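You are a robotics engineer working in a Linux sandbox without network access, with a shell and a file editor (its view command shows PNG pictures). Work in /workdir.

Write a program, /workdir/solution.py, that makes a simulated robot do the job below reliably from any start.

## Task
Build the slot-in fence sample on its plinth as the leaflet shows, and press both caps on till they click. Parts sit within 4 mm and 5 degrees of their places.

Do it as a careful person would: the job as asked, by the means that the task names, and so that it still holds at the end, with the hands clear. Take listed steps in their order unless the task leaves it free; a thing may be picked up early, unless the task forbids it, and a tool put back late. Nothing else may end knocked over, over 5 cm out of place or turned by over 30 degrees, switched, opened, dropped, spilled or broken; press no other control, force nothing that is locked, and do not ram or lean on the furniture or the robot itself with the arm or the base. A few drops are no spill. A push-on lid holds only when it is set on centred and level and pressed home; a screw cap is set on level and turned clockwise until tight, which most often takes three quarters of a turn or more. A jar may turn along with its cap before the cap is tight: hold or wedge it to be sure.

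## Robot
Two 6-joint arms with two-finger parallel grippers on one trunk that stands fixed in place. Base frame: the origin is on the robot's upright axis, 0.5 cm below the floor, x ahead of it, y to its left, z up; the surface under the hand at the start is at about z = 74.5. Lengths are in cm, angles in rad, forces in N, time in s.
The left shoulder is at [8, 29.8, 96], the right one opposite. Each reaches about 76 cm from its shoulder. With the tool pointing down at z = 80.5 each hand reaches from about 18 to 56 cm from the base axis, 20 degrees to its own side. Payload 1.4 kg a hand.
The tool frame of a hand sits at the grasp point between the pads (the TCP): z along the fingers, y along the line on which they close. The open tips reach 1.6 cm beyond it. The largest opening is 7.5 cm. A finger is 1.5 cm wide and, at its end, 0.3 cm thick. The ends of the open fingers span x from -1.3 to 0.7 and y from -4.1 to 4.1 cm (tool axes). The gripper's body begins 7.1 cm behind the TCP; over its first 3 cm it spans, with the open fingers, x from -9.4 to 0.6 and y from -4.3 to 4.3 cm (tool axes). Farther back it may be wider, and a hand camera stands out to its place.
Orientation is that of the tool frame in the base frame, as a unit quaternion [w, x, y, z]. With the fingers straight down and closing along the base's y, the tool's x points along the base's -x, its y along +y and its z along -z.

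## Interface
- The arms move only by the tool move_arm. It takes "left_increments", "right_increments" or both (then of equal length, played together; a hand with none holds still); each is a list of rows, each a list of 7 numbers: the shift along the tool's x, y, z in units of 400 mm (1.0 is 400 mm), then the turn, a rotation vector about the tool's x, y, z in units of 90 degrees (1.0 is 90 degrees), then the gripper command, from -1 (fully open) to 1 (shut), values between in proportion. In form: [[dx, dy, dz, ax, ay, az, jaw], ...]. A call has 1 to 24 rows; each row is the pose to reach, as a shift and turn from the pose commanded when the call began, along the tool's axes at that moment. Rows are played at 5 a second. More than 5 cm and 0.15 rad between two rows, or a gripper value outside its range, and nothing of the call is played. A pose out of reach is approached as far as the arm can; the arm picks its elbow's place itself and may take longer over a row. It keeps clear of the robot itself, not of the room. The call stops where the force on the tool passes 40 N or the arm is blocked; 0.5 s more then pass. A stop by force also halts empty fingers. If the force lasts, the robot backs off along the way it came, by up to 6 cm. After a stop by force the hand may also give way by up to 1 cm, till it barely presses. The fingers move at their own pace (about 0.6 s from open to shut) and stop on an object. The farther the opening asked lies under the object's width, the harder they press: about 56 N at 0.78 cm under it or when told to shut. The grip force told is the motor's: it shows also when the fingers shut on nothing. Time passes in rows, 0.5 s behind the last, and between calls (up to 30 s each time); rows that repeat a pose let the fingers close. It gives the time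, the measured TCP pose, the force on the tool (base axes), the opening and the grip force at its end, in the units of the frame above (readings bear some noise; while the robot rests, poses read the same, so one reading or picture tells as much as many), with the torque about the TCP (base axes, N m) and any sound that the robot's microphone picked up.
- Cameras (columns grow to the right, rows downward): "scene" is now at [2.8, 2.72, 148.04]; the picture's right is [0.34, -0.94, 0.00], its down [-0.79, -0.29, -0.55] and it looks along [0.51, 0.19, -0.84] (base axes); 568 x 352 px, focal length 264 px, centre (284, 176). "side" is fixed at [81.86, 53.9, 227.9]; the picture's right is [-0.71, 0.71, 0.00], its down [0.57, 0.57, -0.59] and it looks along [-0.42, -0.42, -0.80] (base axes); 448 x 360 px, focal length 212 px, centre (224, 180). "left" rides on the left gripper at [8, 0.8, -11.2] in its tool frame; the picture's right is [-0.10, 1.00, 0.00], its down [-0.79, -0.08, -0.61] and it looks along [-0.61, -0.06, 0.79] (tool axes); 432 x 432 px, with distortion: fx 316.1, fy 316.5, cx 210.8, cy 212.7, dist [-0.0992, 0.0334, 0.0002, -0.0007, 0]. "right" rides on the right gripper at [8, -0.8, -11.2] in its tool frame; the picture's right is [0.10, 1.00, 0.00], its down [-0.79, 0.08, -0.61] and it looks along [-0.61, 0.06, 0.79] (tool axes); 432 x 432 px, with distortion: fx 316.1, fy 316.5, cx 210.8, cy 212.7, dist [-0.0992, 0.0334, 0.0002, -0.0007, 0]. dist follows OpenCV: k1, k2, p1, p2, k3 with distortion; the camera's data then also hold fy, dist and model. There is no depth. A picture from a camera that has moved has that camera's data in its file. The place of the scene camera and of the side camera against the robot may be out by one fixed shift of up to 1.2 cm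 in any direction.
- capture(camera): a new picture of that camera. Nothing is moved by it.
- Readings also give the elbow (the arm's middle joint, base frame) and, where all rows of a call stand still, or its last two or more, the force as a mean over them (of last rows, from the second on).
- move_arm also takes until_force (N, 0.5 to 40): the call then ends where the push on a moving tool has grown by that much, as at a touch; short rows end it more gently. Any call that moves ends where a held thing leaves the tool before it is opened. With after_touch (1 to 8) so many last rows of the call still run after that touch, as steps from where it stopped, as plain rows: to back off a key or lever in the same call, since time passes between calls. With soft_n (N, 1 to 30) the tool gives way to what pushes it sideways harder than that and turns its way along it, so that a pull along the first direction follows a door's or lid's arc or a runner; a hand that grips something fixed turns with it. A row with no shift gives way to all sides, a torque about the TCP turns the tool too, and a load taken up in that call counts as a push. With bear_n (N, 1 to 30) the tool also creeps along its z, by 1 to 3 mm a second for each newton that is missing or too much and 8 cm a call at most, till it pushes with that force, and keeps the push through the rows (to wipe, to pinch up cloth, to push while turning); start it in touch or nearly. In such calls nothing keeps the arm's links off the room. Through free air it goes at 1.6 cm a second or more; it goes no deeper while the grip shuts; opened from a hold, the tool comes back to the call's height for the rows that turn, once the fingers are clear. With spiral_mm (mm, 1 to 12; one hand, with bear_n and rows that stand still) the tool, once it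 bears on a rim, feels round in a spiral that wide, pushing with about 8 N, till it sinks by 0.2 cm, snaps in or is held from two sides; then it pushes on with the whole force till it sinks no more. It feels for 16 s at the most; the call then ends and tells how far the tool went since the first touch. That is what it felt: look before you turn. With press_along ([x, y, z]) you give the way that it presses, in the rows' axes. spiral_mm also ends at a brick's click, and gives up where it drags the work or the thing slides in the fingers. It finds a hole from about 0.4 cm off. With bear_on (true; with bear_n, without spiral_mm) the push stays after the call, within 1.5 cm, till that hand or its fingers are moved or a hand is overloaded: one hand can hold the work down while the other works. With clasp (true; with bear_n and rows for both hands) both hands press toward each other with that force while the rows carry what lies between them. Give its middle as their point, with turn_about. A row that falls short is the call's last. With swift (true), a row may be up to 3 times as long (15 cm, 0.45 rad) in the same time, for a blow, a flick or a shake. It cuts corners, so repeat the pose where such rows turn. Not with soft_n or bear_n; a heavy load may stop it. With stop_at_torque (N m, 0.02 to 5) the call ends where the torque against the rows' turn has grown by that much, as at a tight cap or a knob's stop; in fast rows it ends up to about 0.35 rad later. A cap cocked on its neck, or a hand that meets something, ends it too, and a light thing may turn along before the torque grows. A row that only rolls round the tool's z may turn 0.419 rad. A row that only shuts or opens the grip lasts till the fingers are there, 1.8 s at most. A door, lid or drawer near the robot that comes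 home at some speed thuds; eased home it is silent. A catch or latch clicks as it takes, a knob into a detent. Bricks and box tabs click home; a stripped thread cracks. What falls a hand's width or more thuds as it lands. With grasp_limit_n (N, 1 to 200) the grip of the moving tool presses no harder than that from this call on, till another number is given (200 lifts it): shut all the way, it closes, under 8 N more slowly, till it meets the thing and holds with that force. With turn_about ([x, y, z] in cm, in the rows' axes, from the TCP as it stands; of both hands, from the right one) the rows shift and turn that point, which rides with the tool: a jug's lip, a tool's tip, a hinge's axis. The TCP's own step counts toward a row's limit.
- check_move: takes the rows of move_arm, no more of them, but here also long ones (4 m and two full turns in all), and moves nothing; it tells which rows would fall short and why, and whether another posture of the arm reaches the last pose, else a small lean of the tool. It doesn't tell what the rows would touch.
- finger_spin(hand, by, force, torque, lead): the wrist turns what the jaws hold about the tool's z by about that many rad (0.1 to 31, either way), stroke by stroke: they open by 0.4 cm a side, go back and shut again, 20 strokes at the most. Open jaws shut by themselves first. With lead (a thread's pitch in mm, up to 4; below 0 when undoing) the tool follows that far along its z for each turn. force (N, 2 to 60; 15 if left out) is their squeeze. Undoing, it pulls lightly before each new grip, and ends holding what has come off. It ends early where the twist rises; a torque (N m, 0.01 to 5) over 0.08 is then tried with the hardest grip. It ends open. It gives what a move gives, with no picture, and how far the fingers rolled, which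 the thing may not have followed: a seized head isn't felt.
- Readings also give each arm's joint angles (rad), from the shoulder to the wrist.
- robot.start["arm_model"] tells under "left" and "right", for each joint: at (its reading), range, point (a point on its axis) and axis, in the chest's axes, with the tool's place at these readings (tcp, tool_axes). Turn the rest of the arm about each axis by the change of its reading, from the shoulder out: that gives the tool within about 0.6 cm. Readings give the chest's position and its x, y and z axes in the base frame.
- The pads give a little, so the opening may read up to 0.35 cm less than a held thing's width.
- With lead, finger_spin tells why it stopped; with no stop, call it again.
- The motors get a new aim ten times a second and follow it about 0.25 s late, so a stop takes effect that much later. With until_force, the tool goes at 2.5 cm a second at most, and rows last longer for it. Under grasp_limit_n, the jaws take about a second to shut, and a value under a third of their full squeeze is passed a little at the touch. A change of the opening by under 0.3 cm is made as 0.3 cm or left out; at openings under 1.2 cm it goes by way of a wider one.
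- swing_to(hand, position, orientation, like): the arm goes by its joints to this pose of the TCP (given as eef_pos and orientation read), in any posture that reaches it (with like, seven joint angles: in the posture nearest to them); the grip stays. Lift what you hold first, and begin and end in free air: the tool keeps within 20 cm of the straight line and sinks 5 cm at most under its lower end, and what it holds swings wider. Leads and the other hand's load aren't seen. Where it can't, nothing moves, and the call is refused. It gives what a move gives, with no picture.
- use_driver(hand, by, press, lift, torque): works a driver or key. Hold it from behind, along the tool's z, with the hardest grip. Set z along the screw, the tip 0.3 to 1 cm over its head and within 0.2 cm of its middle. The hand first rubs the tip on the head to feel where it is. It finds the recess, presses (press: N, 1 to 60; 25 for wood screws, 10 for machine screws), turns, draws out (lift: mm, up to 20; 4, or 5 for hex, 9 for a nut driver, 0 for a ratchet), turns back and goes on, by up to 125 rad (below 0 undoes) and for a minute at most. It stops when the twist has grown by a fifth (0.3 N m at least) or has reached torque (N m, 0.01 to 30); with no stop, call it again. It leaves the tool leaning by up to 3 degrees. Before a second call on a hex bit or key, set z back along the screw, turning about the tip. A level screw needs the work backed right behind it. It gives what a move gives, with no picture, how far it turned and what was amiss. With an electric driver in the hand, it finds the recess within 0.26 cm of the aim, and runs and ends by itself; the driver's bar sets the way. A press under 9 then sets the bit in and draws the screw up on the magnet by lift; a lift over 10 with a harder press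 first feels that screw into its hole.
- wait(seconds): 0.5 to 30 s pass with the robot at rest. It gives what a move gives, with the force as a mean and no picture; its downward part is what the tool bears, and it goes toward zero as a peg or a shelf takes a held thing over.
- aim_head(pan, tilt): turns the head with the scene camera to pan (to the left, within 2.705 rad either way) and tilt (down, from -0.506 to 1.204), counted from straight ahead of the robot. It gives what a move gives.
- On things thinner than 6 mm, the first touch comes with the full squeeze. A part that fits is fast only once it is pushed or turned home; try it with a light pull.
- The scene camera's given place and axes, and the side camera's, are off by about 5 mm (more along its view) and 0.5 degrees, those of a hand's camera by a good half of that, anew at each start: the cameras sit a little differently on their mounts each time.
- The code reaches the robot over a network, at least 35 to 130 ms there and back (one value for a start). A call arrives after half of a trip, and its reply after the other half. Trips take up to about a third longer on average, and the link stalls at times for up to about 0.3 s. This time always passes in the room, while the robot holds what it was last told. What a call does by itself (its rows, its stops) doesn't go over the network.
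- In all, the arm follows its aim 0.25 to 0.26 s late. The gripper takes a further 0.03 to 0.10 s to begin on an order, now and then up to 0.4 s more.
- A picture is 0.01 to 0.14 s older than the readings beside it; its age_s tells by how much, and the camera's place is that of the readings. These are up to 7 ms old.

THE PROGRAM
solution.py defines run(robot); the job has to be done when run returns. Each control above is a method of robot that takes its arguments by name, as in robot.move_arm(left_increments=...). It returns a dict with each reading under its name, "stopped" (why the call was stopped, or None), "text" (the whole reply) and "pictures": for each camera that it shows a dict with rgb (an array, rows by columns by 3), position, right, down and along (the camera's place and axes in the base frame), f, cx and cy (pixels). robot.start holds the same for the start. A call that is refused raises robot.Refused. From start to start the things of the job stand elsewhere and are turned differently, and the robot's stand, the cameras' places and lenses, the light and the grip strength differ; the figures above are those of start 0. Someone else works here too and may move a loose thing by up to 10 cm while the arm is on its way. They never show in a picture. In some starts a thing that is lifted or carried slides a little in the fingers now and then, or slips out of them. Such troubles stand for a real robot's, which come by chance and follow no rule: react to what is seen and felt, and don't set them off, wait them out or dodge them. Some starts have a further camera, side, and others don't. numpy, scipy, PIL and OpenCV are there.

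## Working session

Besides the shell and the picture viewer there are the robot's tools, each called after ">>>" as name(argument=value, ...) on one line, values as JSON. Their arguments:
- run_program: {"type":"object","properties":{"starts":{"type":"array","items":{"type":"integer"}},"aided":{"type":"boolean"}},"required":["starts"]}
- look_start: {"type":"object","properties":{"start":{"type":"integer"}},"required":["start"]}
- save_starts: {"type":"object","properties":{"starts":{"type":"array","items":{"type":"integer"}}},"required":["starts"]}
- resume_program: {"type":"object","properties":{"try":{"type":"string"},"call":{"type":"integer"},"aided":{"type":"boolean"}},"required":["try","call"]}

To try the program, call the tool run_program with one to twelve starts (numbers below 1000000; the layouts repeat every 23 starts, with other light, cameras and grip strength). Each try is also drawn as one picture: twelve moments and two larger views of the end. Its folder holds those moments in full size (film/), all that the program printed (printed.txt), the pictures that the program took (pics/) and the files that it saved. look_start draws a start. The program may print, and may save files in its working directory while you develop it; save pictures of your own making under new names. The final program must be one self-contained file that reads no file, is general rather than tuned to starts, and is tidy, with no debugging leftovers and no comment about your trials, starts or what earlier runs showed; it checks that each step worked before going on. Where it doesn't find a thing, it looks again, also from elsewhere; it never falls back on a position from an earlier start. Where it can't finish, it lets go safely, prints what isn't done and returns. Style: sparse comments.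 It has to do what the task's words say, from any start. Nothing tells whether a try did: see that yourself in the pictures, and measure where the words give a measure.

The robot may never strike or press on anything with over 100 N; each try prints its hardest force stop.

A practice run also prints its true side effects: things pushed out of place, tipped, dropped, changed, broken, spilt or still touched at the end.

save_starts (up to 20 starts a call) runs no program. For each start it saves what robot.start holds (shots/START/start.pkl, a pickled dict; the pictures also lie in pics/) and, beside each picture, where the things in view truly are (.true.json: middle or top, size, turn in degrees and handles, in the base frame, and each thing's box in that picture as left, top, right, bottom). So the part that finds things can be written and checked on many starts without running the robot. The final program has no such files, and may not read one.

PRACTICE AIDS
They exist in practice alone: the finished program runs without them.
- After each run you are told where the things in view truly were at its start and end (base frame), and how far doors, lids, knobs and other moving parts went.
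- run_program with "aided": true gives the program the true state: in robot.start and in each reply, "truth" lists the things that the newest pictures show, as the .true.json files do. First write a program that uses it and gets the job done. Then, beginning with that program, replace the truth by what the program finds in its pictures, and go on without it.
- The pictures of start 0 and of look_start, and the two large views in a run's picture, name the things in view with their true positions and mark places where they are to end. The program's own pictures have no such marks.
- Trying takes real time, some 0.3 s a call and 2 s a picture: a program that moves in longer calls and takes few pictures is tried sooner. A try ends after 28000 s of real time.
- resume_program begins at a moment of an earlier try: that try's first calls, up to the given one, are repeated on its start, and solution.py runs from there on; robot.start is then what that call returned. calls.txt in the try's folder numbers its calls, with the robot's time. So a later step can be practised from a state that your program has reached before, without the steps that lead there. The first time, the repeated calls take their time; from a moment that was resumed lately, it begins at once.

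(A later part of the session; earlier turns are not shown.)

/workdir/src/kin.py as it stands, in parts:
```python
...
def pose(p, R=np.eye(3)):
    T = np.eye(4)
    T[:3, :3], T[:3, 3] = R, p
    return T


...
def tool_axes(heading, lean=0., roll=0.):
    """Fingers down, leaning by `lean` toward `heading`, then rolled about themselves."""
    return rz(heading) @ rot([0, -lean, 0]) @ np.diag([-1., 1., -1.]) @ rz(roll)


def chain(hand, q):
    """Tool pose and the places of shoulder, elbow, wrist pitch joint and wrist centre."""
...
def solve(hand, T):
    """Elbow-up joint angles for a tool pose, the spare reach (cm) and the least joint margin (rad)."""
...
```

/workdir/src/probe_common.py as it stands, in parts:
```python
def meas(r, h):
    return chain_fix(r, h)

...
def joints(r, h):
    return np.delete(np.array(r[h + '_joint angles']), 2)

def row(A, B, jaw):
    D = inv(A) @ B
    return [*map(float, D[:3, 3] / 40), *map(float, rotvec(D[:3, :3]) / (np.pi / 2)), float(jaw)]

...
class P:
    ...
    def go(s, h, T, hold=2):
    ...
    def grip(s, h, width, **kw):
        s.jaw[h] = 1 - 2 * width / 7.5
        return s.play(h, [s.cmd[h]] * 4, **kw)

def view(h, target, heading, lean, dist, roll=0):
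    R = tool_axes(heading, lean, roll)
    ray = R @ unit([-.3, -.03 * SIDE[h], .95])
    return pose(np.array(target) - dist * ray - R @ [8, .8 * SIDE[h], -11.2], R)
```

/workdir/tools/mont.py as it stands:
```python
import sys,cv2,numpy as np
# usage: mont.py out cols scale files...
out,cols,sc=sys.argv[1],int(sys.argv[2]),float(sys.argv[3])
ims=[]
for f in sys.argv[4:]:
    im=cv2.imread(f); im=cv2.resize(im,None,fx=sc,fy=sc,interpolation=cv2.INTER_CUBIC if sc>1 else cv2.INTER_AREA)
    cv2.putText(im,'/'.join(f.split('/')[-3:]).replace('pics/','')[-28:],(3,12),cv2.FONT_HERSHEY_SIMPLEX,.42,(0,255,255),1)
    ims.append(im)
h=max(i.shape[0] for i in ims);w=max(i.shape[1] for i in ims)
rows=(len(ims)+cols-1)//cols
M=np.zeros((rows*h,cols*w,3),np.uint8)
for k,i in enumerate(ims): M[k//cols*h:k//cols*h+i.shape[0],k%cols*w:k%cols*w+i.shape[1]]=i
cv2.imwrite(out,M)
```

View /workdir/v/a.png

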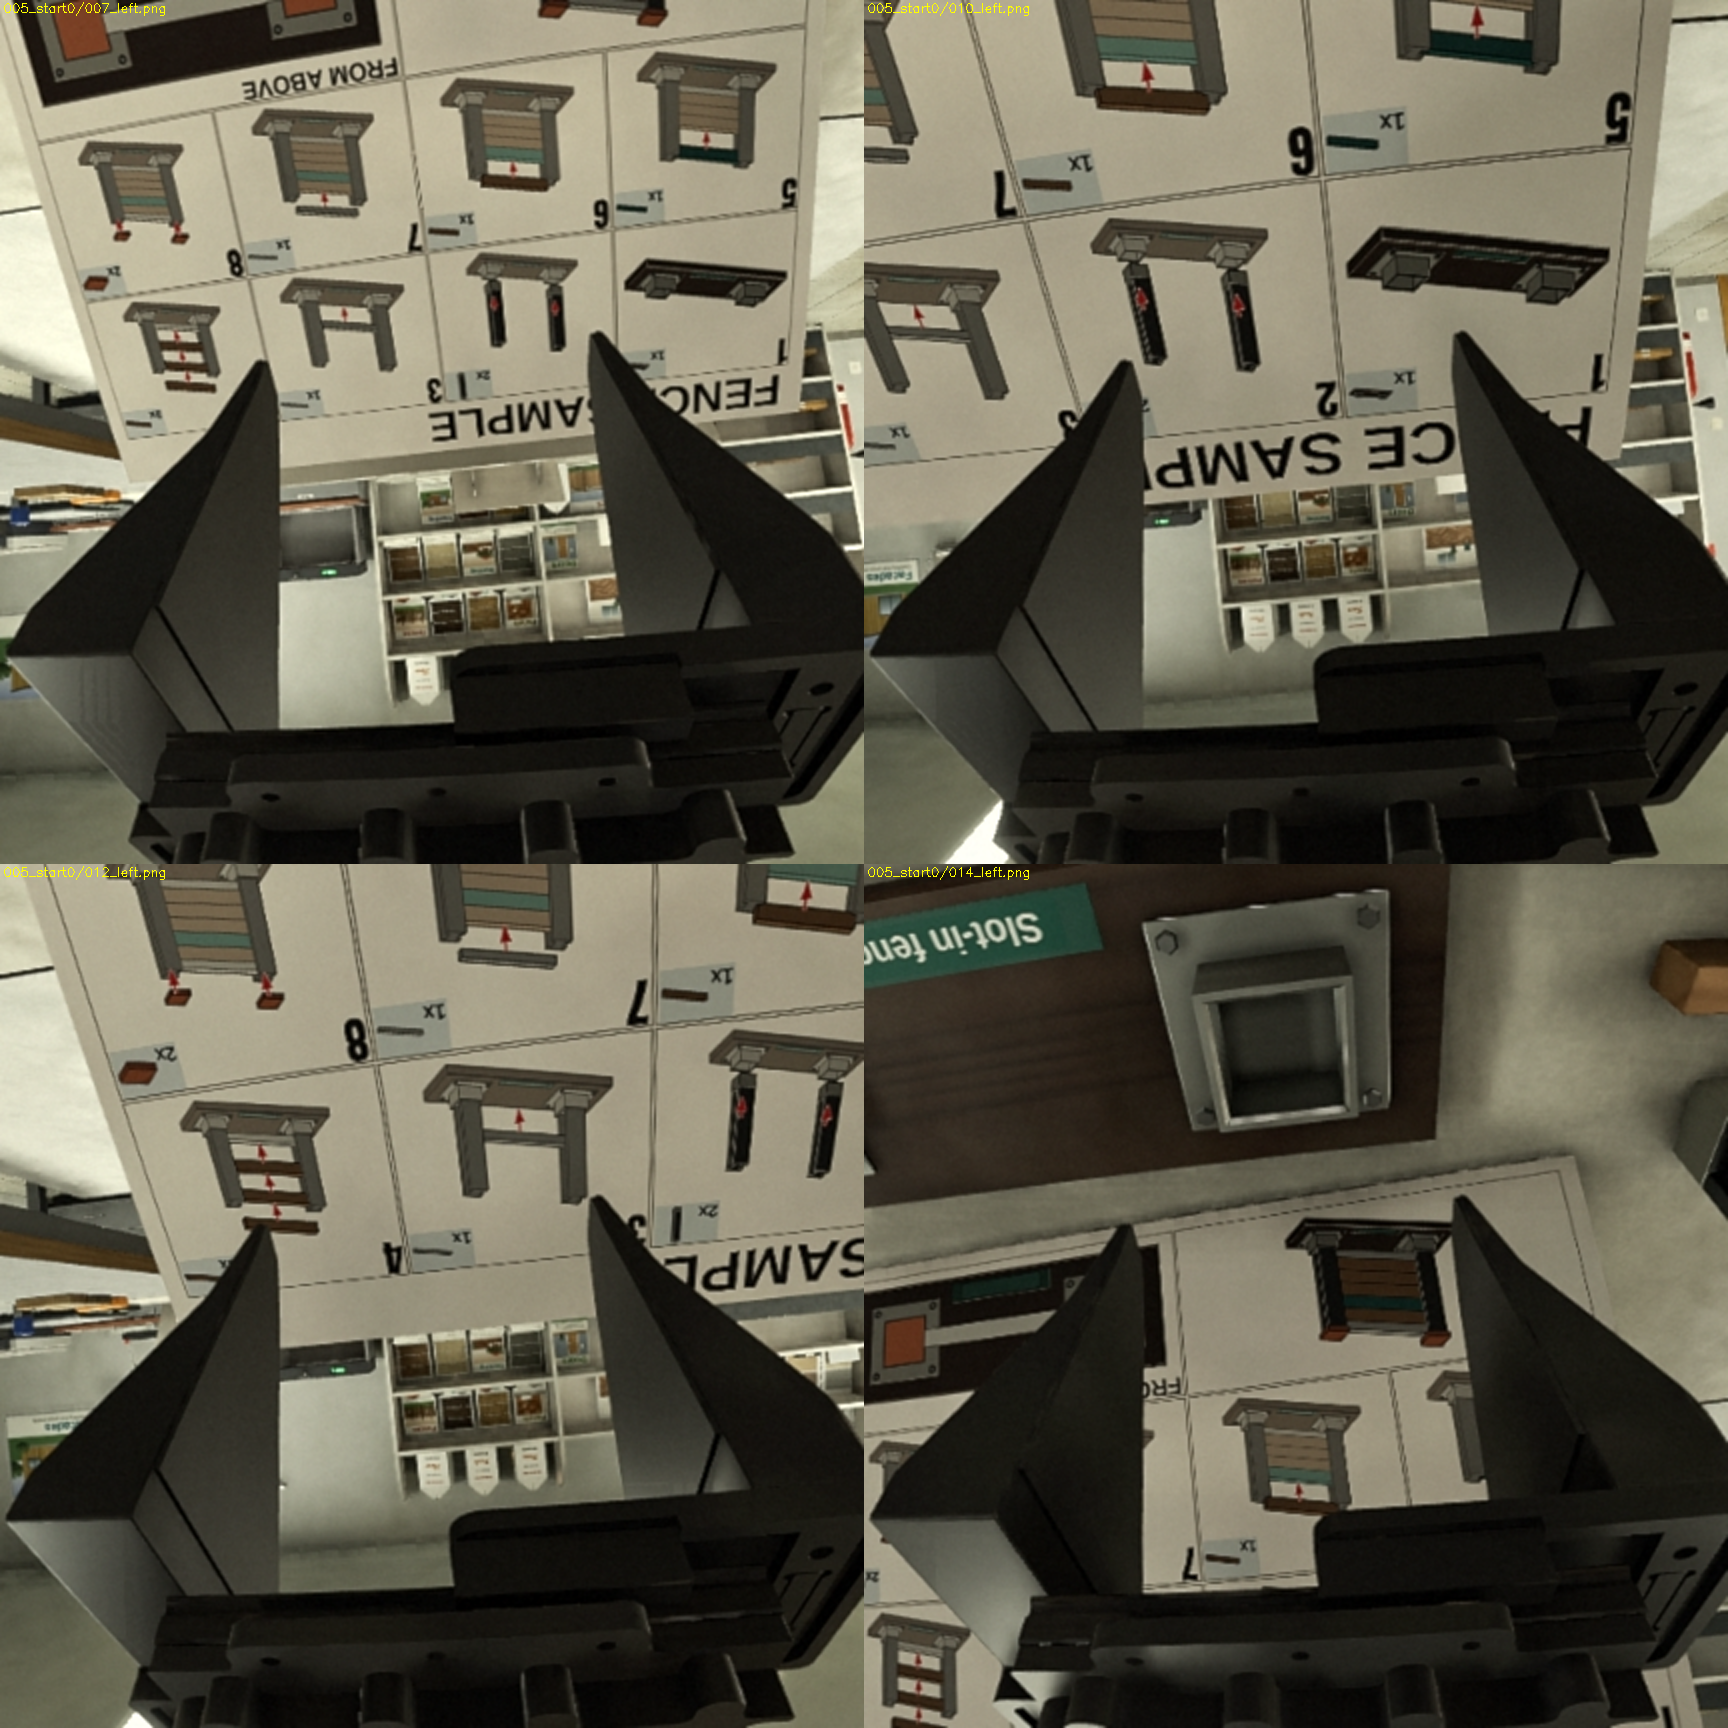

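View /workdir/v/b.png

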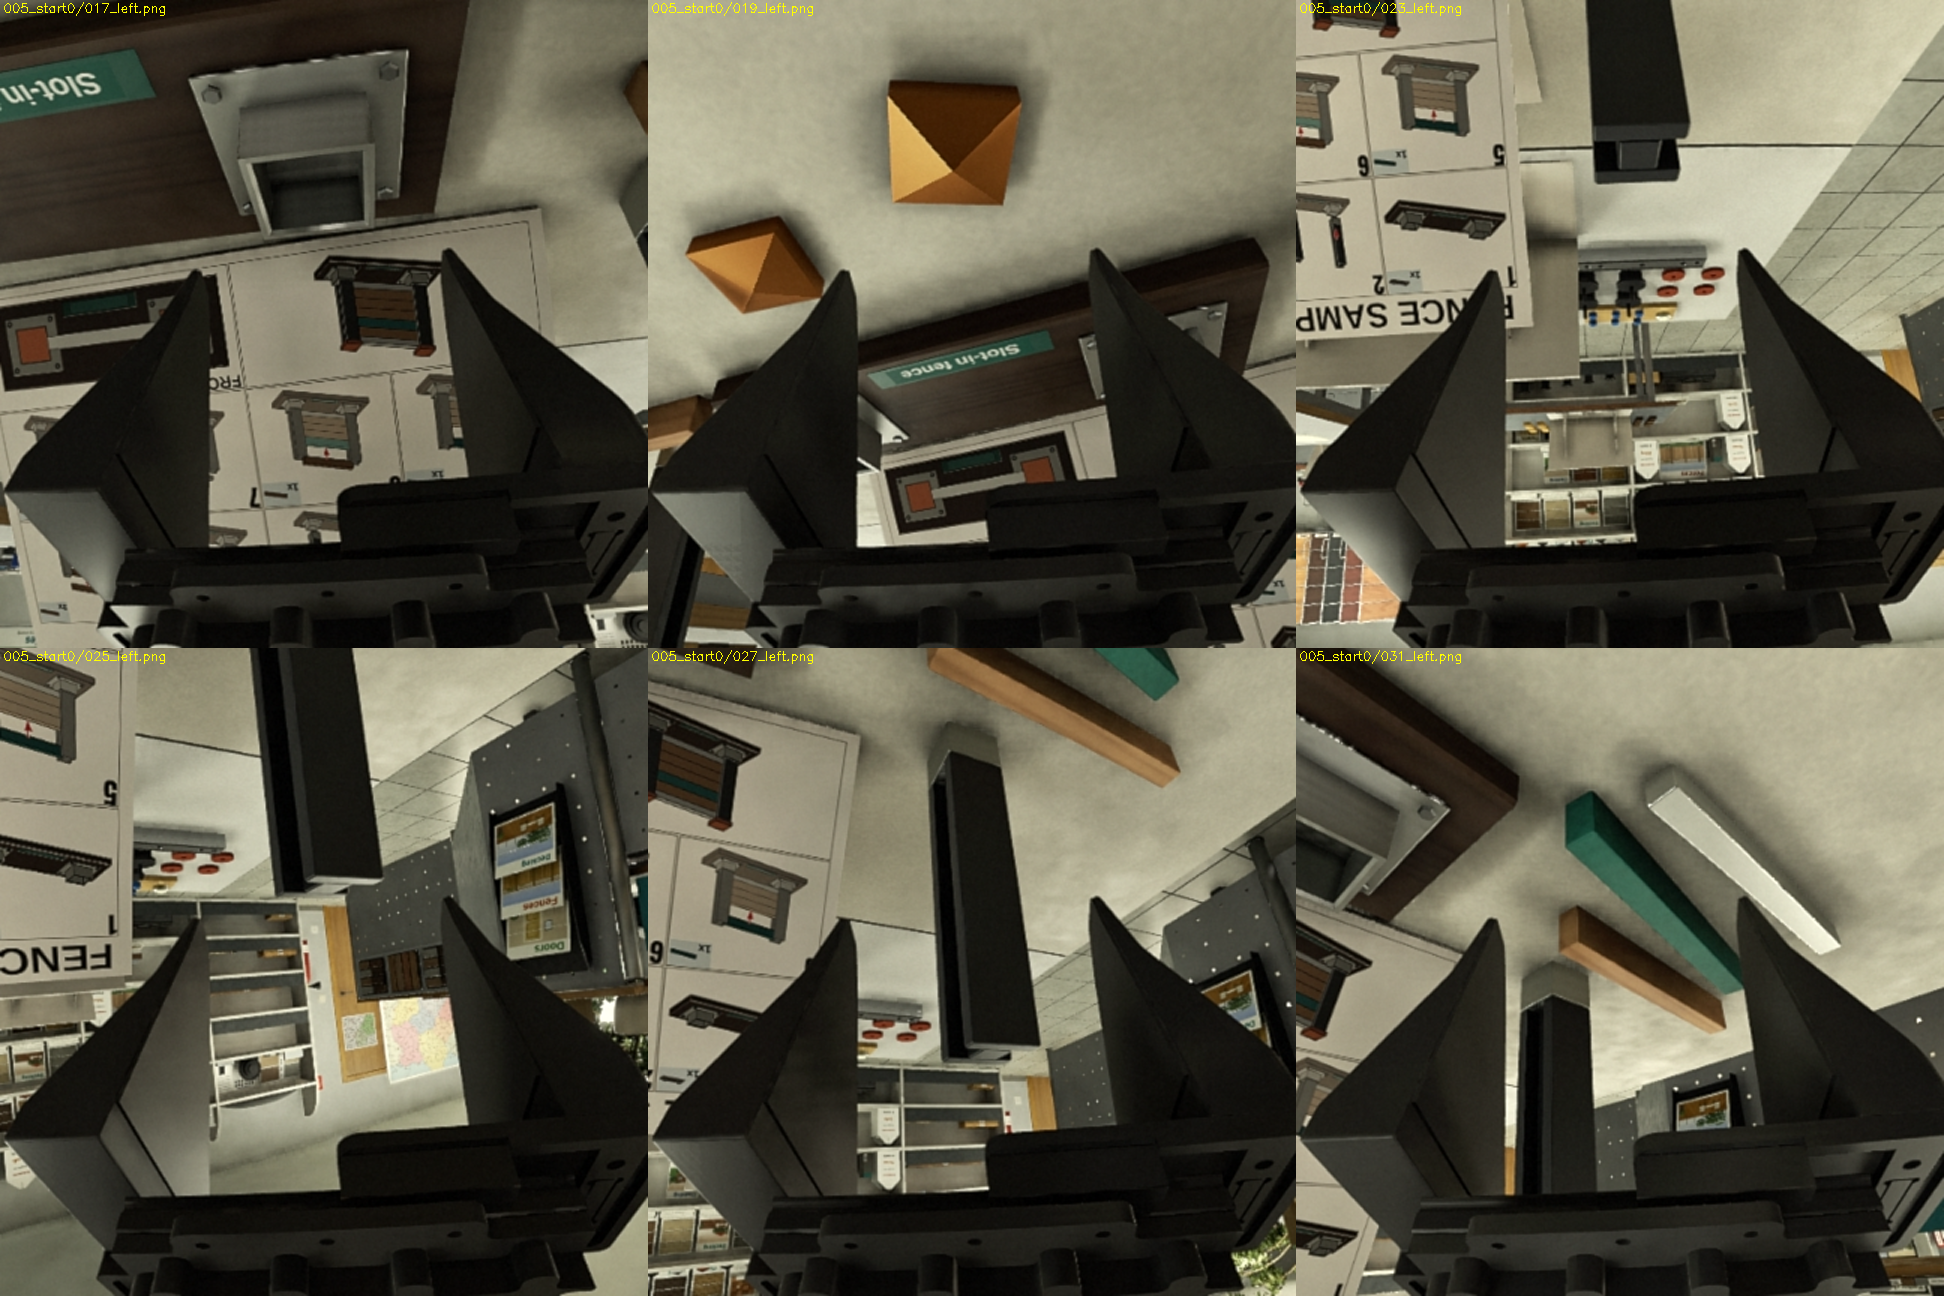

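```bash
cd /workdir; cat > tools/crop.py <<'E'
import sys,cv2,numpy as np
# crop.py out gamma scale file:x0,y0,x1,y1 ...
out,g,sc=sys.argv[1],float(sys.argv[2]),float(sys.argv[3]); ims=[]
for a in sys.argv[4:]:
    f,b=a.split(':'); x0,y0,x1,y1=map(int,b.split(','))
    im=cv2.imread(f)[y0:y1,x0:x1]
    im=(255*(im/255.)**g).astype(np.uint8)
    ims.append(cv2.resize(im,None,fx=sc,fy=sc,interpolation=cv2.INTER_CUBIC))
h=max(i.shape[0] for i in ims)
cv2.imwrite(out,cv2.hconcat([cv2.copyMakeBorder(i,0,h-i.shape[0],0,4,cv2.BORDER_CONSTANT) for i in ims]))
E
D=runs/005_start0/pics; python3 tools/crop.py v/a.png .5 6 $D/023_left.png:180,55,275,135 $D/025_left.png:170,110,265,180 $D/027_left.png:175,35,250,110; python3 tools/crop.py v/b.png .7 3 $D/004_scene.png:100,40,440,260  $D/014_left.png:125,0,280,150
```

```text
(no output)
```

View /workdir/v/a.png

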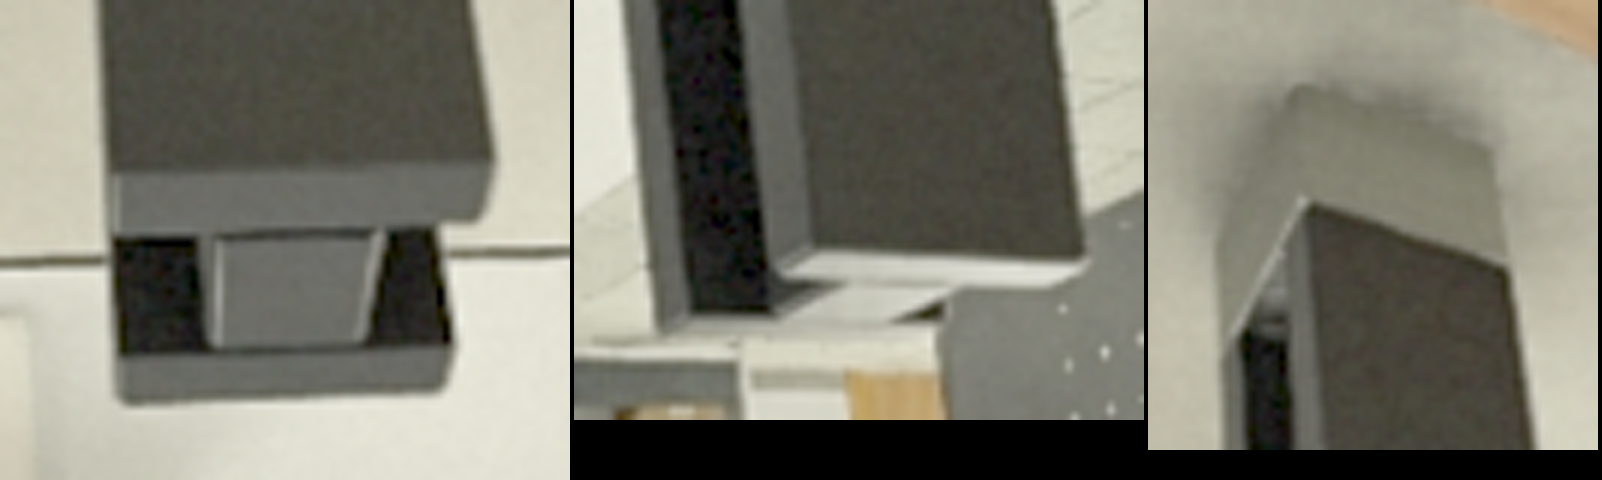

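View /workdir/v/b.png

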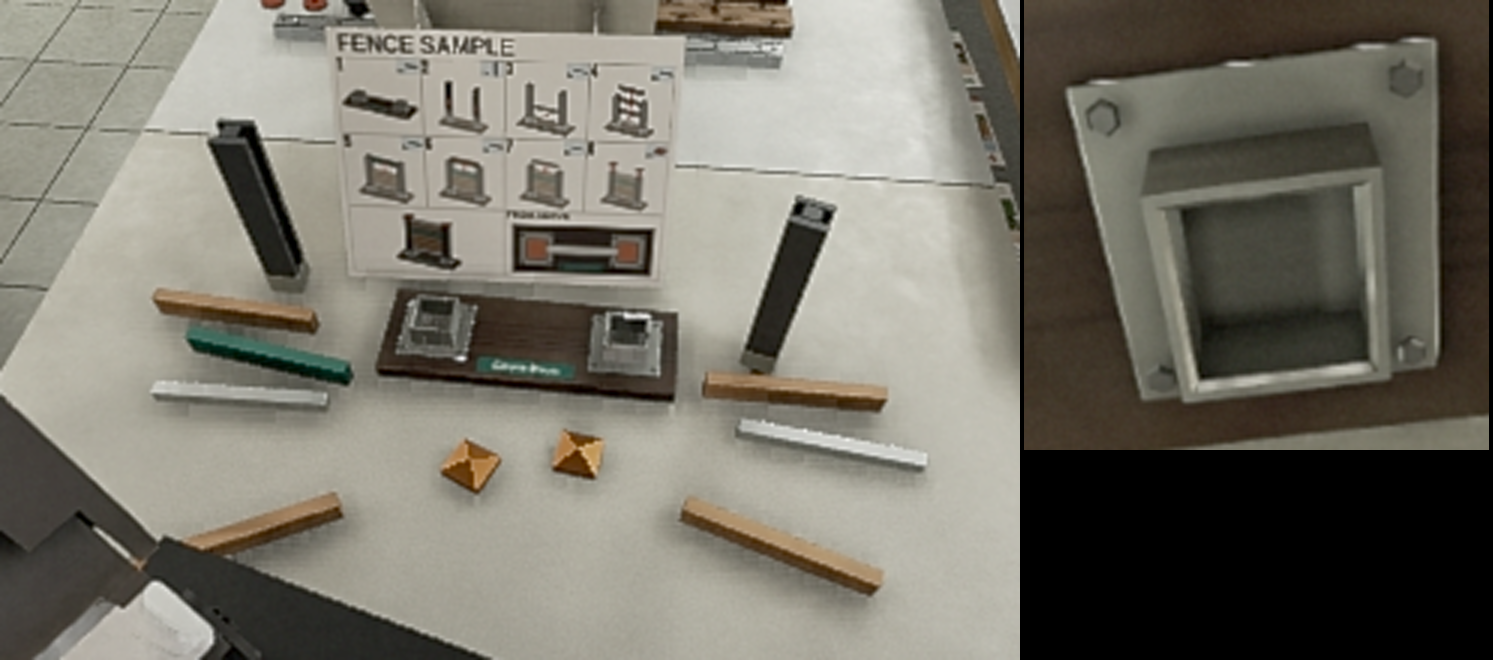

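```bash
cd /workdir; cat > src/p2.py <<'E'
import pickle
def run(robot):
    np.set_printoptions(precision=3, suppress=True, linewidth=200)
    p = P(robot)
    log = []
    def snap(cam):
        r = robot.capture(camera=cam)
        log.append((cam, r['pictures'][cam], {k: v for k, v in p.r.items() if k != 'pictures'}))
    p.go('left', chain('left', [-.3, -.4, 1.7, 1., 1.57, 0])[0])
    # right hand held out level toward the left camera
    for roll, w in [(0, 7.5), (0, 0), (0, 3), (1.57, 7.5), (1.57, 3), (1.57, 0), (-1.57, 3)]:
        p.go('right', pose([44, -2, 108], tool_axes(.2, 1.57, roll)))
        p.grip('right', w)
        p.go('left', view('left', [36, -3, 110], -1.3, 1.2, 30))
        snap('left'); snap('scene'); snap('right')
    p.go('right', pose([44, -2, 104], tool_axes(.5, 1.57, 0)))
    p.go('left', chain('left', [-.3, -.4, 1.7, 1., 1.57, 0])[0])
    # small joint steps
    h = 'right'
    q0 = solve(h, p.cmd[h])[0]
    for j in range(6):
        print('joint', j)
        for d in [.04, .03, .025, .02, .015, .01, .005, 0, -.005, -.01, -.012, -.014, -.016, -.01, 0, .004, .008]:
            q = q0.copy(); q[j] += d
            T = chain(h, q)[0]
            r = robot.move_arm(right_increments=[row(p.cmd[h], T, p.jaw[h])] * 2)
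            p.cmd[h] = T
            print('  %.3f' % d, np.round(1000 * (solve(h, meas(r, h))[0] - q0), 1), np.round(1000 * (joints(r, h) - q0)), r['right_wrist_force'], r['clock'])
    pickle.dump(log, open('log.pkl', 'wb'))
E
cat src/kin.py src/probe_common.py src/p2.py > solution.py
```

```text
(no output)
```

>>> run_program(starts=[0])

```text
start 0: the program ran to its end; ended at 148 s after 148 calls; force stops 0; side effects: none; picture: runs/006_start0/film.png
truly, at the start (base frame, cm): fence plinth middle [53.3, 24.2, 77.2], turned -76.0 degrees; grooved post middle [53.1, 55.9, 85.7], turned -74.0 degrees; grooved post middle [61.6, -1.1, 85.7], turned -93.0 degrees; fence rail middle [35.7, 51.8, 75.4], turned -75.0 degrees; larch slat middle [38.4, -7.5, 76.0], turned -94.0 degrees; larch slat middle [21.1, 42.3, 76.0], turned -49.0 degrees; larch slat middle [57.0, -5.5, 76.0], turned -76.0 degrees; teal slat middle [41.3, 51.5, 76.0], turned -85.0 degrees; larch slat middle [45.7, 58.6, 76.0], turned -79.0 degrees; fence rail middle [51.9, -10.5, 75.4], turned -83.0 degrees; pyramid cap middle [36.6, 24.5, 75.6], turned -101.0 degrees; pyramid cap middle [41.7, 14.3, 75.6], turned -83.0 degrees; fence sample leaflet middle [70.4, 33.5, 86.8], turned -73.0 degrees
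truly, at the end (base frame, cm): fence plinth middle [53.3, 24.2, 77.2], turned -76.0 degrees; grooved post middle [53.1, 55.9, 85.7], turned -74.0 degrees; grooved post middle [61.6, -1.1, 85.7], turned -93.0 degrees; fence rail middle [35.7, 51.8, 75.4], turned -75.0 degrees; larch slat middle [38.4, -7.5, 76.0], turned -94.0 degrees; larch slat middle [21.1, 42.3, 76.0], turned -49.0 degrees; larch slat middle [57.0, -5.5, 76.0], turned -76.0 degrees; teal slat middle [41.3, 51.5, 76.0], turned -85.0 degrees; larch slat middle [45.7, 58.6, 76.0], turned -79.0 degrees; fence rail middle [51.9, -10.5, 75.4], turned -83.0 degrees; pyramid cap middle [36.6, 24.5, 75.6], turned -101.0 degrees; pyramid cap middle [41.7, 14.3, 75.6], turned -83.0 degrees
.9 -0.2] [ 1. -4. -1.  3. 13.  2.] [1.1, 1.2, -0.2] 121.7
  0.000 [ 3.1 -3.7  0.1  5.3 13.2  2.4] [ 2. -4. -1.  3. 12.  2.] [0.3, -0.4, 0.2] 122.6
  -0.005 [ 1.2 -2.9  1.   1.1  0.9 -0.2] [ 1. -4. -1.  3. -1.  2.] [-0.5, -0.2, 0.1] 123.6
  -0.010 [ 2.7 -2.5  1.   0.6 -0.2 -0.2] [ 2. -4. -1.  3.  1.  2.] [-0.7, 0.0, -0.3] 124.6
  -0.012 [ 3.  -2.2  0.8  0.6  0.  -0.2] [ 2. -4. -1.  3. -2.  2.] [0.1, 0.0, -0.1] 125.5
  -0.014 [ 3.  -2.2  0.8  0.6  0.  -0.2] [ 2. -4. -1.  3. -2.  2.] [-0.5, 0.1, -0.6] 126.5
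  -0.016 [ 1.8 -3.7  1.8  1.1 -7.4 -0.2] [ 1. -4. -1.  3. -9.  2.] [-0.1, -0.4, 0.0] 127.5
  -0.010 [ 1.3 -3.4  2.   0.6 -7.9 -0.2] [ 1. -4. -1.  3. -7.  2.] [-0.4, 0.7, 0.6] 128.4
  0.000 [ 1.6 -1.9  0.7  1.4 -3.1  1.8] [ 1. -4. -1.  3. -6.  2.] [-0.1, 0.2, 0.2] 129.4
  0.004 [ 0.9 -2.1  0.9  1.4 -3.8  1.8] [ 1. -4. -1.  3. -4.  2.] [-0.5, -0.4, -0.2] 130.3
  0.008 [ 0.1 -2.7  1.8  0.1 -5.6 -0.2] [-1. -4.  1.  3. -6.  2.] [0.2, -0.5, -0.7] 131.3
joint 5
  0.040 [ 0.1 -3.9 -0.3  7.7 -4.7 35.4] [ 1. -4.  1.  5. -6. 37.] [-0.8, 0.4, 1.0] 132.3
  0.030 [ 2.  -3.2  0.5  4.8  0.4 34.8] [ 2. -4. -1.  5. -1. 35.] [0.3, -0.2, 0.2] 133.2
  0.025 [-0.1 -3.5  1.1  4.1 -3.5 30.2] [ 1. -4. -1.  5. -1. 31.] [-0.7, -0.4, 0.1] 134.2
  0.020 [ 1.3 -3.4  1.8  2.8  1.  27. ] [ 1. -4. -1.  5. -2. 28.] [-0.2, -0.2, -0.3] 135.1
  0.015 [ 0.3 -3.7  1.7  3.5 -1.4 25.7] [ 1. -4. -1.  5. -2. 26.] [0.0, -0.5, 0.4] 136.1
  0.010 [ 0.5 -4.5  0.6  8.2 -1.2 15.3] [ 1. -4. -1.  7. -2. 16.] [-0.3, -0.5, -0.6] 137.1
  0.005 [ 0.5 -4.5  0.6  8.2 -1.2 15.3] [ 1. -4. -1.  7. -2. 16.] [-0.4, -0.6, -0.7] 138.0
  0.000 [ 0.7 -5.1  0.7  4.6 -0.9  7.6] [ 1. -4. -1.  3. -1.  7.] [0.3, 0.5, 0.4] 139.0
  -0.005 [ 0.7 -4.9  1.   4.1 -0.9  7.6] [ 1. -4. -1.  1. -1.  7.] [0.2, 0.5, 0.0] 139.9
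  -0.010 [ 0.6 -4.   1.2  2.3 -1.  -1.5] [ 1. -4. -1.  1. -1. -2.] [-0.9, -0.3, -1.1] 140.9
  -0.012 [ 0.6 -4.   1.2  2.3 -1.  -1.5] [ 1. -4. -1.  1. -1. -2.] [-1.3, -0.4, -0.4] 141.8
  -0.014 [ 0.6 -4.   1.2  2.3 -1.  -1.5] [ 1. -4. -1.  1. -1. -2.] [0.2, 0.1, 0.5] 142.8
  -0.016 [ 0.6 -4.   1.2  2.3 -1.  -1.5] [ 1. -4. -1.  1. -1. -2.] [-0.4, 0.1, -0.2] 143.8
  -0.010 [ 0.6 -4.   1.2  2.3 -1.  -1.5] [ 1. -4. -1.  1. -1. -2.] [-0.7, -0.1, -0.9] 144.7
  0.000 [ 1.1 -4.1  1.8  1.5 -1.9 -0.2] [ 2. -4.  1.  1. -1. -2.] [-0.1, -0.1, 1.0] 145.7
  0.004 [ 2.1 -3.9  2.   0.8  0.4  1.1] [ 1. -4.  1.  1. -1.  3.] [-0.8, 0.7, 0.2] 146.6
  0.008 [ 2.1 -3.9  2.   0.8  0.4  1.1] [ 1. -4.  1.  1. -1.  3.] [-0.8, 0.2, 0.1] 147.6
```

```bash
cd /workdir; cut -c1-170 runs/006_start0/printed.txt | sed -n '1,110p'; python3 tools/mont.py v/a.png 4 1.1 $(ls runs/006_start0/pics/*_left.png | tail -n +2)
```

```text
go left [ 33.43  38.47 113.36] err [-0.08 -0.16 -0.09] [ 0.08  0.64 -0.35] dq [ 0.17  0.23 -0.23  0.69  0.06  0.52] F [0.7, -0.6, 0.6] op 7.5 0.0 2.4
go right [ 44.  -2. 108.] err [ 0.19  0.17 -0.43] [-0.31  0.85  0.01] dq [-0.27  0.53 -0.5   1.02 -0.72  0.65] F [2.0, 0.8, -0.3] op 7.5 0.0 6.1
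go right [ 44.  -2. 108.] err [ 0.19  0.17 -0.43] [-0.31  0.85  0.01] dq [-0.27  0.53 -0.5   1.02 -0.72  0.65] F [2.2, 1.4, 1.0] op 7.5 0.1 7.5
go left [ 31.66  13.01 115.34] err [-0.09  0.3   0.14] [-0.82  0.27 -0.54] dq [-0.42 -0.52 -0.16  0.56  0.49  0.5 ] F [0.4, 0.6, 0.9] op 7.5 0.0 10.9
go right [ 44.  -2. 108.] err [ 0.19  0.17 -0.43] [-0.31  0.85  0.01] dq [-0.27  0.53 -0.5   1.02 -0.72  0.65] F [2.4, 2.0, 0.4] op 7.5 0.1 12.2
go right [ 44.  -2. 108.] err [ 0.18  0.11 -0.26] [-0.16  0.43  0.13] dq [-0.22  0.53 -0.39  0.39 -0.32  0.48] F [1.4, 1.1, 1.0] op 0.0 42.8 14.2
go left [ 31.66  13.01 115.34] err [-0.09  0.3   0.14] [-0.82  0.27 -0.54] dq [-0.42 -0.52 -0.16  0.56  0.49  0.5 ] F [0.8, 0.5, 1.1] op 7.5 0.0 15.3
go right [ 44.  -2. 108.] err [ 0.18  0.11 -0.26] [-0.16  0.43  0.13] dq [-0.22  0.53 -0.39  0.39 -0.32  0.48] F [1.8, 1.4, 1.0] op 0.0 43.4 16.7
go right [ 44.  -2. 108.] err [ 0.17  0.1  -0.28] [-0.16  0.43  0.13] dq [-0.22  0.53 -0.28  0.28 -0.32  0.37] F [0.8, 1.4, 0.7] op 3.0 0.1 18.2
go left [ 31.66  13.01 115.34] err [-0.09  0.3   0.14] [-0.82  0.27 -0.54] dq [-0.42 -0.52 -0.16  0.56  0.49  0.5 ] F [-0.1, 1.2, 1.1] op 7.5 0.0 19.4
go right [ 44.  -2. 108.] err [0.06 0.17 0.12] [ 0.28 -0.26 -0.33] dq [ 0.32 -0.05 -0.77  1.07  0.5  -0.2 ] F [0.4, 0.7, 0.4] op 3.0 0.1 22.9
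go right [ 44.  -2. 108.] err [0.11 0.08 0.25] [-0.15 -0.1  -0.08] dq [-0.08 -0.05 -0.48  0.32 -0.01 -0.08] F [-0.2, 0.1, 0.2] op 7.45 0.1 24.7
go left [ 31.66  13.01 115.34] err [-0.09  0.3   0.14] [-0.82  0.27 -0.54] dq [-0.42 -0.52 -0.16  0.56  0.49  0.5 ] F [0.8, 0.3, 1.7] op 7.5 0.1 25.8
go right [ 44.  -2. 108.] err [0.11 0.08 0.25] [-0.15 -0.1  -0.08] dq [-0.08 -0.05 -0.48  0.32 -0.01 -0.08] F [1.0, 1.0, 0.6] op 7.45 0.1 27.1
go right [ 44.  -2. 108.] err [0.12 0.07 0.25] [-0.15 -0.1  -0.08] dq [-0.08 -0.05 -0.48  0.32 -0.01 -0.2 ] F [1.5, 0.5, 0.7] op 3.01 0.0 28.7
go left [ 31.66  13.01 115.34] err [-0.09  0.3   0.14] [-0.82  0.27 -0.54] dq [-0.42 -0.52 -0.16  0.56  0.49  0.5 ] F [1.1, 0.9, 0.5] op 7.5 0.1 29.9
go right [ 44.  -2. 108.] err [0.12 0.07 0.25] [-0.15 -0.1  -0.08] dq [-0.08 -0.05 -0.48  0.32 -0.01 -0.2 ] F [0.2, -0.2, 0.6] op 3.01 0.1 31.2
go right [ 44.  -2. 108.] err [0.12 0.07 0.25] [-0.15 -0.1  -0.08] dq [-0.08 -0.05 -0.48  0.32 -0.01 -0.2 ] F [0.9, 0.4, 0.9] op 0.0 42.0 32.8
go left [ 31.66  13.01 115.34] err [-0.09  0.3   0.14] [-0.82  0.27 -0.54] dq [-0.42 -0.52 -0.16  0.56  0.49  0.5 ] F [0.3, 0.8, 1.0] op 7.5 0.0 33.9
go right [ 44.  -2. 108.] err [-0.05 -0.33 -0.09] [-0.24 -0.13  0.56] dq [-0.24 -0.66  0.75  0.02 -0.34  0.59] F [-0.6, -1.8, -0.8] op 0.0 42.2 40.2
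go right [ 44.  -2. 108.] err [-0.06 -0.32 -0.07] [-0.14 -0.13  0.43] dq [-0.24 -0.66  0.75  0.02 -0.34  0.53] F [-0.9, -1.8, 0.0] op 3.0 0.0 41.8
go left [ 31.66  13.01 115.34] err [-0.09  0.3   0.14] [-0.71  0.16 -0.54] dq [-0.42 -0.52 -0.16  0.56  0.49  0.5 ] F [0.7, 1.3, 0.8] op 7.5 0.0 42.9
go right [ 44.  -2. 104.] err [ 0.23  0.25 -0.27] [ 0.4   0.49 -0.45] dq [ 0.24  0.88 -0.84  0.44  0.48 -0.3 ] F [1.2, 2.0, -0.7] op 3.0 0.0 46.5
go left [ 33.43  38.47 113.36] err [ 0.35 -0.08 -0.47] [0.69 0.43 0.64] dq [ 0.11  0.4   0.69 -0.8  -0.63 -0.57] F [0.3, -0.2, -1.2] op 7.5 0.1 49.8
joint 0
  0.040 [34.6 16.6 -8.2  3.6  5.3 -5.8] [34. 15. -9.  7.  3. -5.] [2.2, 1.7, -0.7] 50.8
  0.030 [29.5 11.  -9.5 10.5  0.2 -5.9] [30. 12. -9.  7.  1. -5.] [2.7, 0.0, -0.4] 51.7
  0.025 [28.3 10.3 -7.5  4.2  2.  -5.3] [27. 10. -9.  7. -1. -5.] [0.9, 1.7, -1.2] 52.7
  0.020 [25.   9.4 -8.1  7.5  3.2 -5.9] [25. 10. -9.  7.  1. -5.] [1.2, 2.7, -0.8] 53.6
  0.015 [21.5  9.5 -5.8  5.1  2.5 -5.9] [20. 10. -6.  5. -1. -5.] [0.5, 0.1, 0.5] 54.6
  0.010 [15.5 10.7 -5.1  2.9  0.5 -4.7] [15. 10. -6.  5. -1. -5.] [1.0, 0.9, 0.3] 55.6
  0.005 [10.5  9.  -5.4  6.5  0.  -5.3] [11. 10. -6.  5. -1. -5.] [1.4, 1.3, -0.5] 56.5
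  0.000 [ 4.   9.3 -4.6  4.  -3.4 -6. ] [ 4.  8. -6.  5. -1. -5.] [0.6, 0.1, 0.1] 57.5
  -0.005 [-1.7  9.6 -4.8  3.9 -0.2 -6.1] [-3.  8. -6.  5. -2. -5.] [1.2, 1.4, 0.2] 58.4
  -0.010 [-4.6  9.5 -4.7  3.9  2.4 -6.1] [-6.  8. -4.  5. -1. -5.] [-0.2, 0.9, -0.9] 59.4
  -0.012 [-8.1  9.3 -4.   3.4 -1.1 -6.1] [-8.  8. -4.  5. -2. -5.] [0.3, 1.0, 0.1] 60.4
  -0.014 [-8.1  9.3 -4.   3.4 -1.1 -6.1] [-8.  8. -4.  5. -1. -5.] [0.7, 0.2, 0.6] 61.3
  -0.016 [-9.2  9.9 -6.2  6.4  0.8 -5.5] [-10.   8.  -4.   5.  -1.  -5.] [0.7, 1.1, 0.1] 62.3
  -0.010 [-9.6 10.  -5.2  3.9 -2.6 -6.1] [-10.   8.  -4.   5.  -2.  -5.] [1.4, 1.0, 0.4] 63.2
  0.000 [-3.6 10.9 -5.7  3.2 -0.7 -4.8] [-3.  8. -6.  5. -1. -5.] [1.2, 1.3, 0.1] 64.2
  0.004 [ 3.3  9.5 -5.9  6.5  1.7 -5.4] [ 2.  8. -6.  5.  1. -5.] [1.2, 0.6, -0.1] 65.1
  0.008 [ 6.2 10.5 -5.9  3.7  0.1 -4.7] [ 6.  8. -6.  5. -1. -5.] [1.5, 0.5, -0.5] 66.1
joint 1
  0.040 [ 1.2 27.9 -4.1  5.7  0.6 -1. ] [ 1. 28. -4.  3. -1. -0.] [0.3, 0.6, 0.2] 67.0
  0.030 [ 2.9 29.  -3.5 -0.7  4.  -1.5] [ 2. 28. -4. -0.  1. -2.] [1.1, 1.0, 0.4] 68.0
  0.025 [ 1.  27.9 -3.8  0.7 -0.6 -1.6] [ 2. 28. -4.  1.  1. -2.] [0.6, 1.0, -0.4] 69.0
  0.020 [ 1.  27.  -5.7  5.6  2.   2.3] [ 1. 28. -4.  1.  1.  2.] [1.1, 0.4, 0.3] 69.9
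  0.015 [ 1.8 28.2 -4.3  0.2  2.9  1. ] [ 1. 28. -4.  1.  1. -0.] [0.4, 0.8, -0.3] 70.9
  0.010 [-0.  22.2 -5.1  3.1 -0.3  3.6] [ 1. 22. -4.  1. -1.  3.] [0.1, 0.8, -0.8] 71.8
  0.005 [ 2.5 14.8 -4.6  4.1  3.6  2.4] [ 2. 15. -6.  3.  1.  2.] [1.1, 0.9, -1.2] 72.8
  0.000 [ 1.6 10.5 -4.6  3.7  1.7  1.7] [ 1. 10. -6.  5.  1.  2.] [0.9, 0.0, -0.4] 73.7
  -0.005 [ 1.4  5.8 -5.1  4.4  2.5  1.1] [ 1.  5. -6.  5.  1.  2.] [1.1, 1.3, -1.3] 74.7
  -0.010 [ 1.6  0.9 -4.5  3.8  3.1  1.8] [ 1.  0. -6.  7.  1.  2.] [0.6, 1.3, -0.4] 75.7
  -0.012 [ 0.1  0.1 -5.3  6.8 -1.5  2.4] [ 1.  0. -6.  7.  1.  2.] [0.9, 1.7, -0.4] 76.6
  -0.014 [ 1.5 -4.2 -6.8  9.5  1.3  2.4] [ 2. -4. -6.  7.  1.  2.] [1.4, 0.7, -0.1] 77.6
  -0.016 [ 1.5 -4.4 -7.1 10.   1.3  2.4] [ 2. -4. -6.  7.  1.  2.] [0.6, 1.2, -0.5] 78.5
  -0.010 [ 1.6 -3.2 -5.4  5.3  3.1  3.1] [ 1. -4. -6.  7.  1.  2.] [0.1, 1.3, 0.0] 79.5
  0.000 [ 2.5 -2.8 -4.9  4.4  4.   3.1] [ 2. -4. -4.  5.  1.  3.] [0.4, 0.5, 0.4] 80.4
  0.004 [ 1.5 -3.4 -5.4  6.8 -0.1  3.7] [ 2. -4. -4.  5.  1.  3.] [-0.2, -0.4, 0.4] 81.5
  0.008 [ 1.2 -3.5 -5.5  7.9 -0.4  1.1] [ 2. -4. -4.  5.  1.  2.] [0.0, 0.1, 0.9] 82.5
joint 2
  0.040 [ 1.4 -4.5 28.2  6.7 -0.2  1. ] [ 2. -4. 29.  5.  1.  2.] [-0.1, 0.4, 0.1] 83.4
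  0.030 [ 2.  -4.2 27.3  6.9  1.7  2.3] [ 2. -4. 29.  5.  1.  2.] [-0.1, 0.3, 0.5] 84.4
  0.025 [ 2.3 -4.  27.1  6.9  2.   2.3] [ 2. -4. 29.  5.  1.  2.] [-0.3, -0.4, 0.1] 85.3
  0.020 [ 1.5 -4.2 26.5  8.2 -0.1  1. ] [ 2. -4. 29.  3.  1.  2.] [-0.9, 0.1, -0.1] 86.3
  0.015 [ 4.  -2.7 24.4  2.4  2.4  1.1] [ 4. -4. 24.  5.  1.  2.] [-0.4, -0.9, -1.4] 87.2
  0.010 [ 3.6 -2.9 21.2  3.7  5.1  3. ] [ 2. -4. 20.  5.  3.  2.] [-1.6, -1.1, 0.0] 88.2
  0.005 [ 2.8 -4.7 17.1  5.   2.5  2.4] [ 2. -4. 17.  3.  1.  3.] [-0.6, -1.1, -0.4] 89.2
  0.000 [ 3.  -2.4 13.3  0.2  2.8  2.4] [ 2. -4. 13.  3.  1.  3.] [-1.0, -1.0, -0.6] 90.1
  -0.005 [ 1.4 -3.6  2.1  8.1  0.1  1.7] [ 2. -4.  3.  7.  1.  2.] [-1.7, -0.9, -0.7] 91.1
  -0.010 [-0.2 -0.8 -3.3  6.1 -0.5  1.1] [ 1. -2. -4.  8. -1.  2.] [-1.7, -0.1, 0.6] 92.0
  -0.012 [ 3.2 -2.2 -3.4  7.5  2.9  1.1] [ 2. -4. -4.  8.  1.  2.] [-0.2, -0.9, -1.2] 93.0
  -0.014 [ 1.4 -2.2 -3.8  1.7  1.2  1.1] [ 2. -4. -4.  3.  1.  2.] [-1.5, -1.4, 0.0] 93.9
  -0.016 [ 1.4 -2.2 -3.8  1.7  1.2  1.1] [ 2. -4. -4.  3.  1.  2.] [-1.0, -0.8, -1.0] 94.9
  -0.010 [ 1.2 -2.2 -3.3  1.2  0.9  1.1] [ 2. -4. -4.  3.  1.  2.] [-1.2, -1.0, 0.6] 95.8
  0.000 [ 1.5 -3.3 -4.2  4.6  1.6  1.8] [ 2. -4. -2.  1.  1.  2.] [-0.1, 0.2, 0.1] 96.8
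  0.004 [ 0.5 -3.8 -3.9  5.9 -1.1  3.7] [ 2. -4. -2.  3.  1.  3.] [0.6, 1.4, 0.7] 97.8
  0.008 [ 3.2 -3.5  0.2  2.5  3.  -0.2] [ 2. -4.  1.  1.  1.  2.] [0.4, 0.0, 0.9] 98.7
joint 3
  0.040 [ 2.4 -2.8  0.4 26.1  2.1  2.3] [ 2. -4. -1. 28.  1.  2.] [-0.8, -1.1, 0.5] 99.7
  0.030 [ 0.7 -3.9  0.1 33.5 -1.   3.5] [ 1. -4. -1. 31.  1.  3.] [-0.8, -0.1, 0.3] 100.6
  0.025 [ 1.3 -3.   1.9 28.  -0.3  2.3] [ 2. -4. -1. 31.  1.  2.] [-0.7, -0.6, 0.0] 101.6
  0.020 [ 2.9 -1.   0.4 21.6  2.6  1.1] [ 2. -4. -1. 24.  1.  2.] [-0.7, -0.9, 0.2] 102.5
  0.015 [ 2.6 -1.5  0.4 22.1  2.4  1.1] [ 2. -4. -1. 26.  1.  2.] [0.1, -0.8, -0.3] 103.5
  0.010 [ 2.7 -2.  -1.  24.   2.4  1.1] [ 2. -4. -1. 24.  1.  2.] [-0.1, -1.4, -0.4] 104.5
  0.005 [ 1.4 -1.8  1.6  2.6  2.5 -0.2] [ 1. -4. -1.  7.  1.  2.] [-1.4, -0.7, -0.3] 105.4
  0.000 [ 1.6 -2.4  1.2  3.2  1.4  1.1] [ 1. -4. -1.  7.  1.  2.] [-0.7, -0.2, -0.9] 106.4
  -0.005 [ 0.9 -3.  -0.7  1.1  2.4  0.5] [ 1. -4.  1. -0.  1. -0.] [0.7, 0.6, 0.1] 107.3
  -0.010 [ 1.  -3.7 -1.6  4.1 -0.6  1.1] [ 2. -4. -1. -0.  1. -0.] [-0.3, -0.4, -0.3] 108.3
  -0.012 [ 1.8 -2.9 -0.2 -1.2  1.5  1.1] [ 2. -4. -1. -2.  1. -0.] [-0.2, -0.3, 0.1] 109.2
  -0.014 [ 1.8 -2.9 -0.2 -1.2  1.5  1.1] [ 2. -4. -1. -2.  1. -0.] [-1.2, 0.0, -0.4] 110.2
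  -0.016 [ 1.8 -2.1 -0.6 -1.6  1.5  1.1] [ 2. -4. -1. -0.  1. -0.] [-0.5, -0.7, 0.4] 111.1
  -0.010 [ 2.9 -2.3 -0.7 -0.9  4.  -0.2] [ 2. -4. -1. -2.  1. -0.] [-0.5, 0.4, 1.3] 112.1
  0.000 [ 1.6 -3.8  0.9  1.7  0.   1.1] [ 2. -4. -1.  3.  1.  2.] [-0.2, -0.6, -0.1] 113.0
  0.004 [ 3.2 -4.  -0.4  4.7  4.6  1.8] [ 2. -4. -1.  3.  1.  2.] [-0.4, -0.2, -0.2] 114.0
  0.008 [ 2.8 -3.8 -0.3  6.1  2.6  1.1] [ 2. -4. -1.  5.  1.  2.] [0.0, 0.4, 0.0] 115.0
joint 4
  0.040 [ 0.9 -4.   0.5  4.1 29.8  0.5] [ 1. -4. -1.  5. 29.  2.] [-0.1, 0.4, 0.2] 115.9
  0.030 [ 2.8 -3.3  0.3  3.6 28.9  0.5] [ 2. -4. -1.  5. 29.  2.] [0.0, 0.0, 0.0] 116.9
  0.025 [ 3.5 -2.8  0.2  2.9 31.1  1.8] [ 2. -4. -1.  3. 27.  2.] [-0.2, -0.8, -0.6] 117.8
  0.020 [ 4.4 -3.4  0.8  2.9 29.2  1.8] [ 4. -4. -1.  5. 29.  2.] [-0.7, -0.9, 0.7] 118.8
  0.015 [ 3.6 -3.7  0.6  3.3 24.9  1.8] [ 2. -4. -1.  5. 24.  2.] [0.0, -0.3, 0.1] 119.8
  0.010 [ 2.3 -2.9 -0.1  3.6 19.6  0.5] [ 2. -4. -1.  3. 20.  2.] [0.0, 0.0, 0.2] 120.7
  0.005 [ 1.8 -2.7  0.4  1.6 15.9 -0.2] [ 1. -4. -1.  3. 13.  2.] [1.1, 1.2, -0.2] 121.7
  0.000 [ 3.1 -3.7  0.1  5.3 13.2  2.4] [ 2. -4. -1.  3. 12.  2.] [0.3, -0.4, 0.2] 122.6
  -0.005 [ 1.2 -2.9  1.   1.1  0.9 -0.2] [ 1. -4. -1.  3. -1.  2.] [-0.5, -0.2, 0.1] 123.6
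  -0.010 [ 2.7 -2.5  1.   0.6 -0.2 -0.2] [ 2. -4. -1.  3.  1.  2.] [-0.7, 0.0, -0.3] 124.6
  -0.012 [ 3.  -2.2  0.8  0.6  0.  -0.2] [ 2. -4. -1.  3. -2.  2.] [0.1, 0.0, -0.1] 125.5
  -0.014 [ 3.  -2.2  0.8  0.6  0.  -0.2] [ 2. -4. -1.  3. -2.  2.] [-0.5, 0.1, -0.6] 126.5
  -0.016 [ 1.8 -3.7  1.8  1.1 -7.4 -0.2] [ 1. -4. -1.  3. -9.  2.] [-0.1, -0.4, 0.0] 127.5
```

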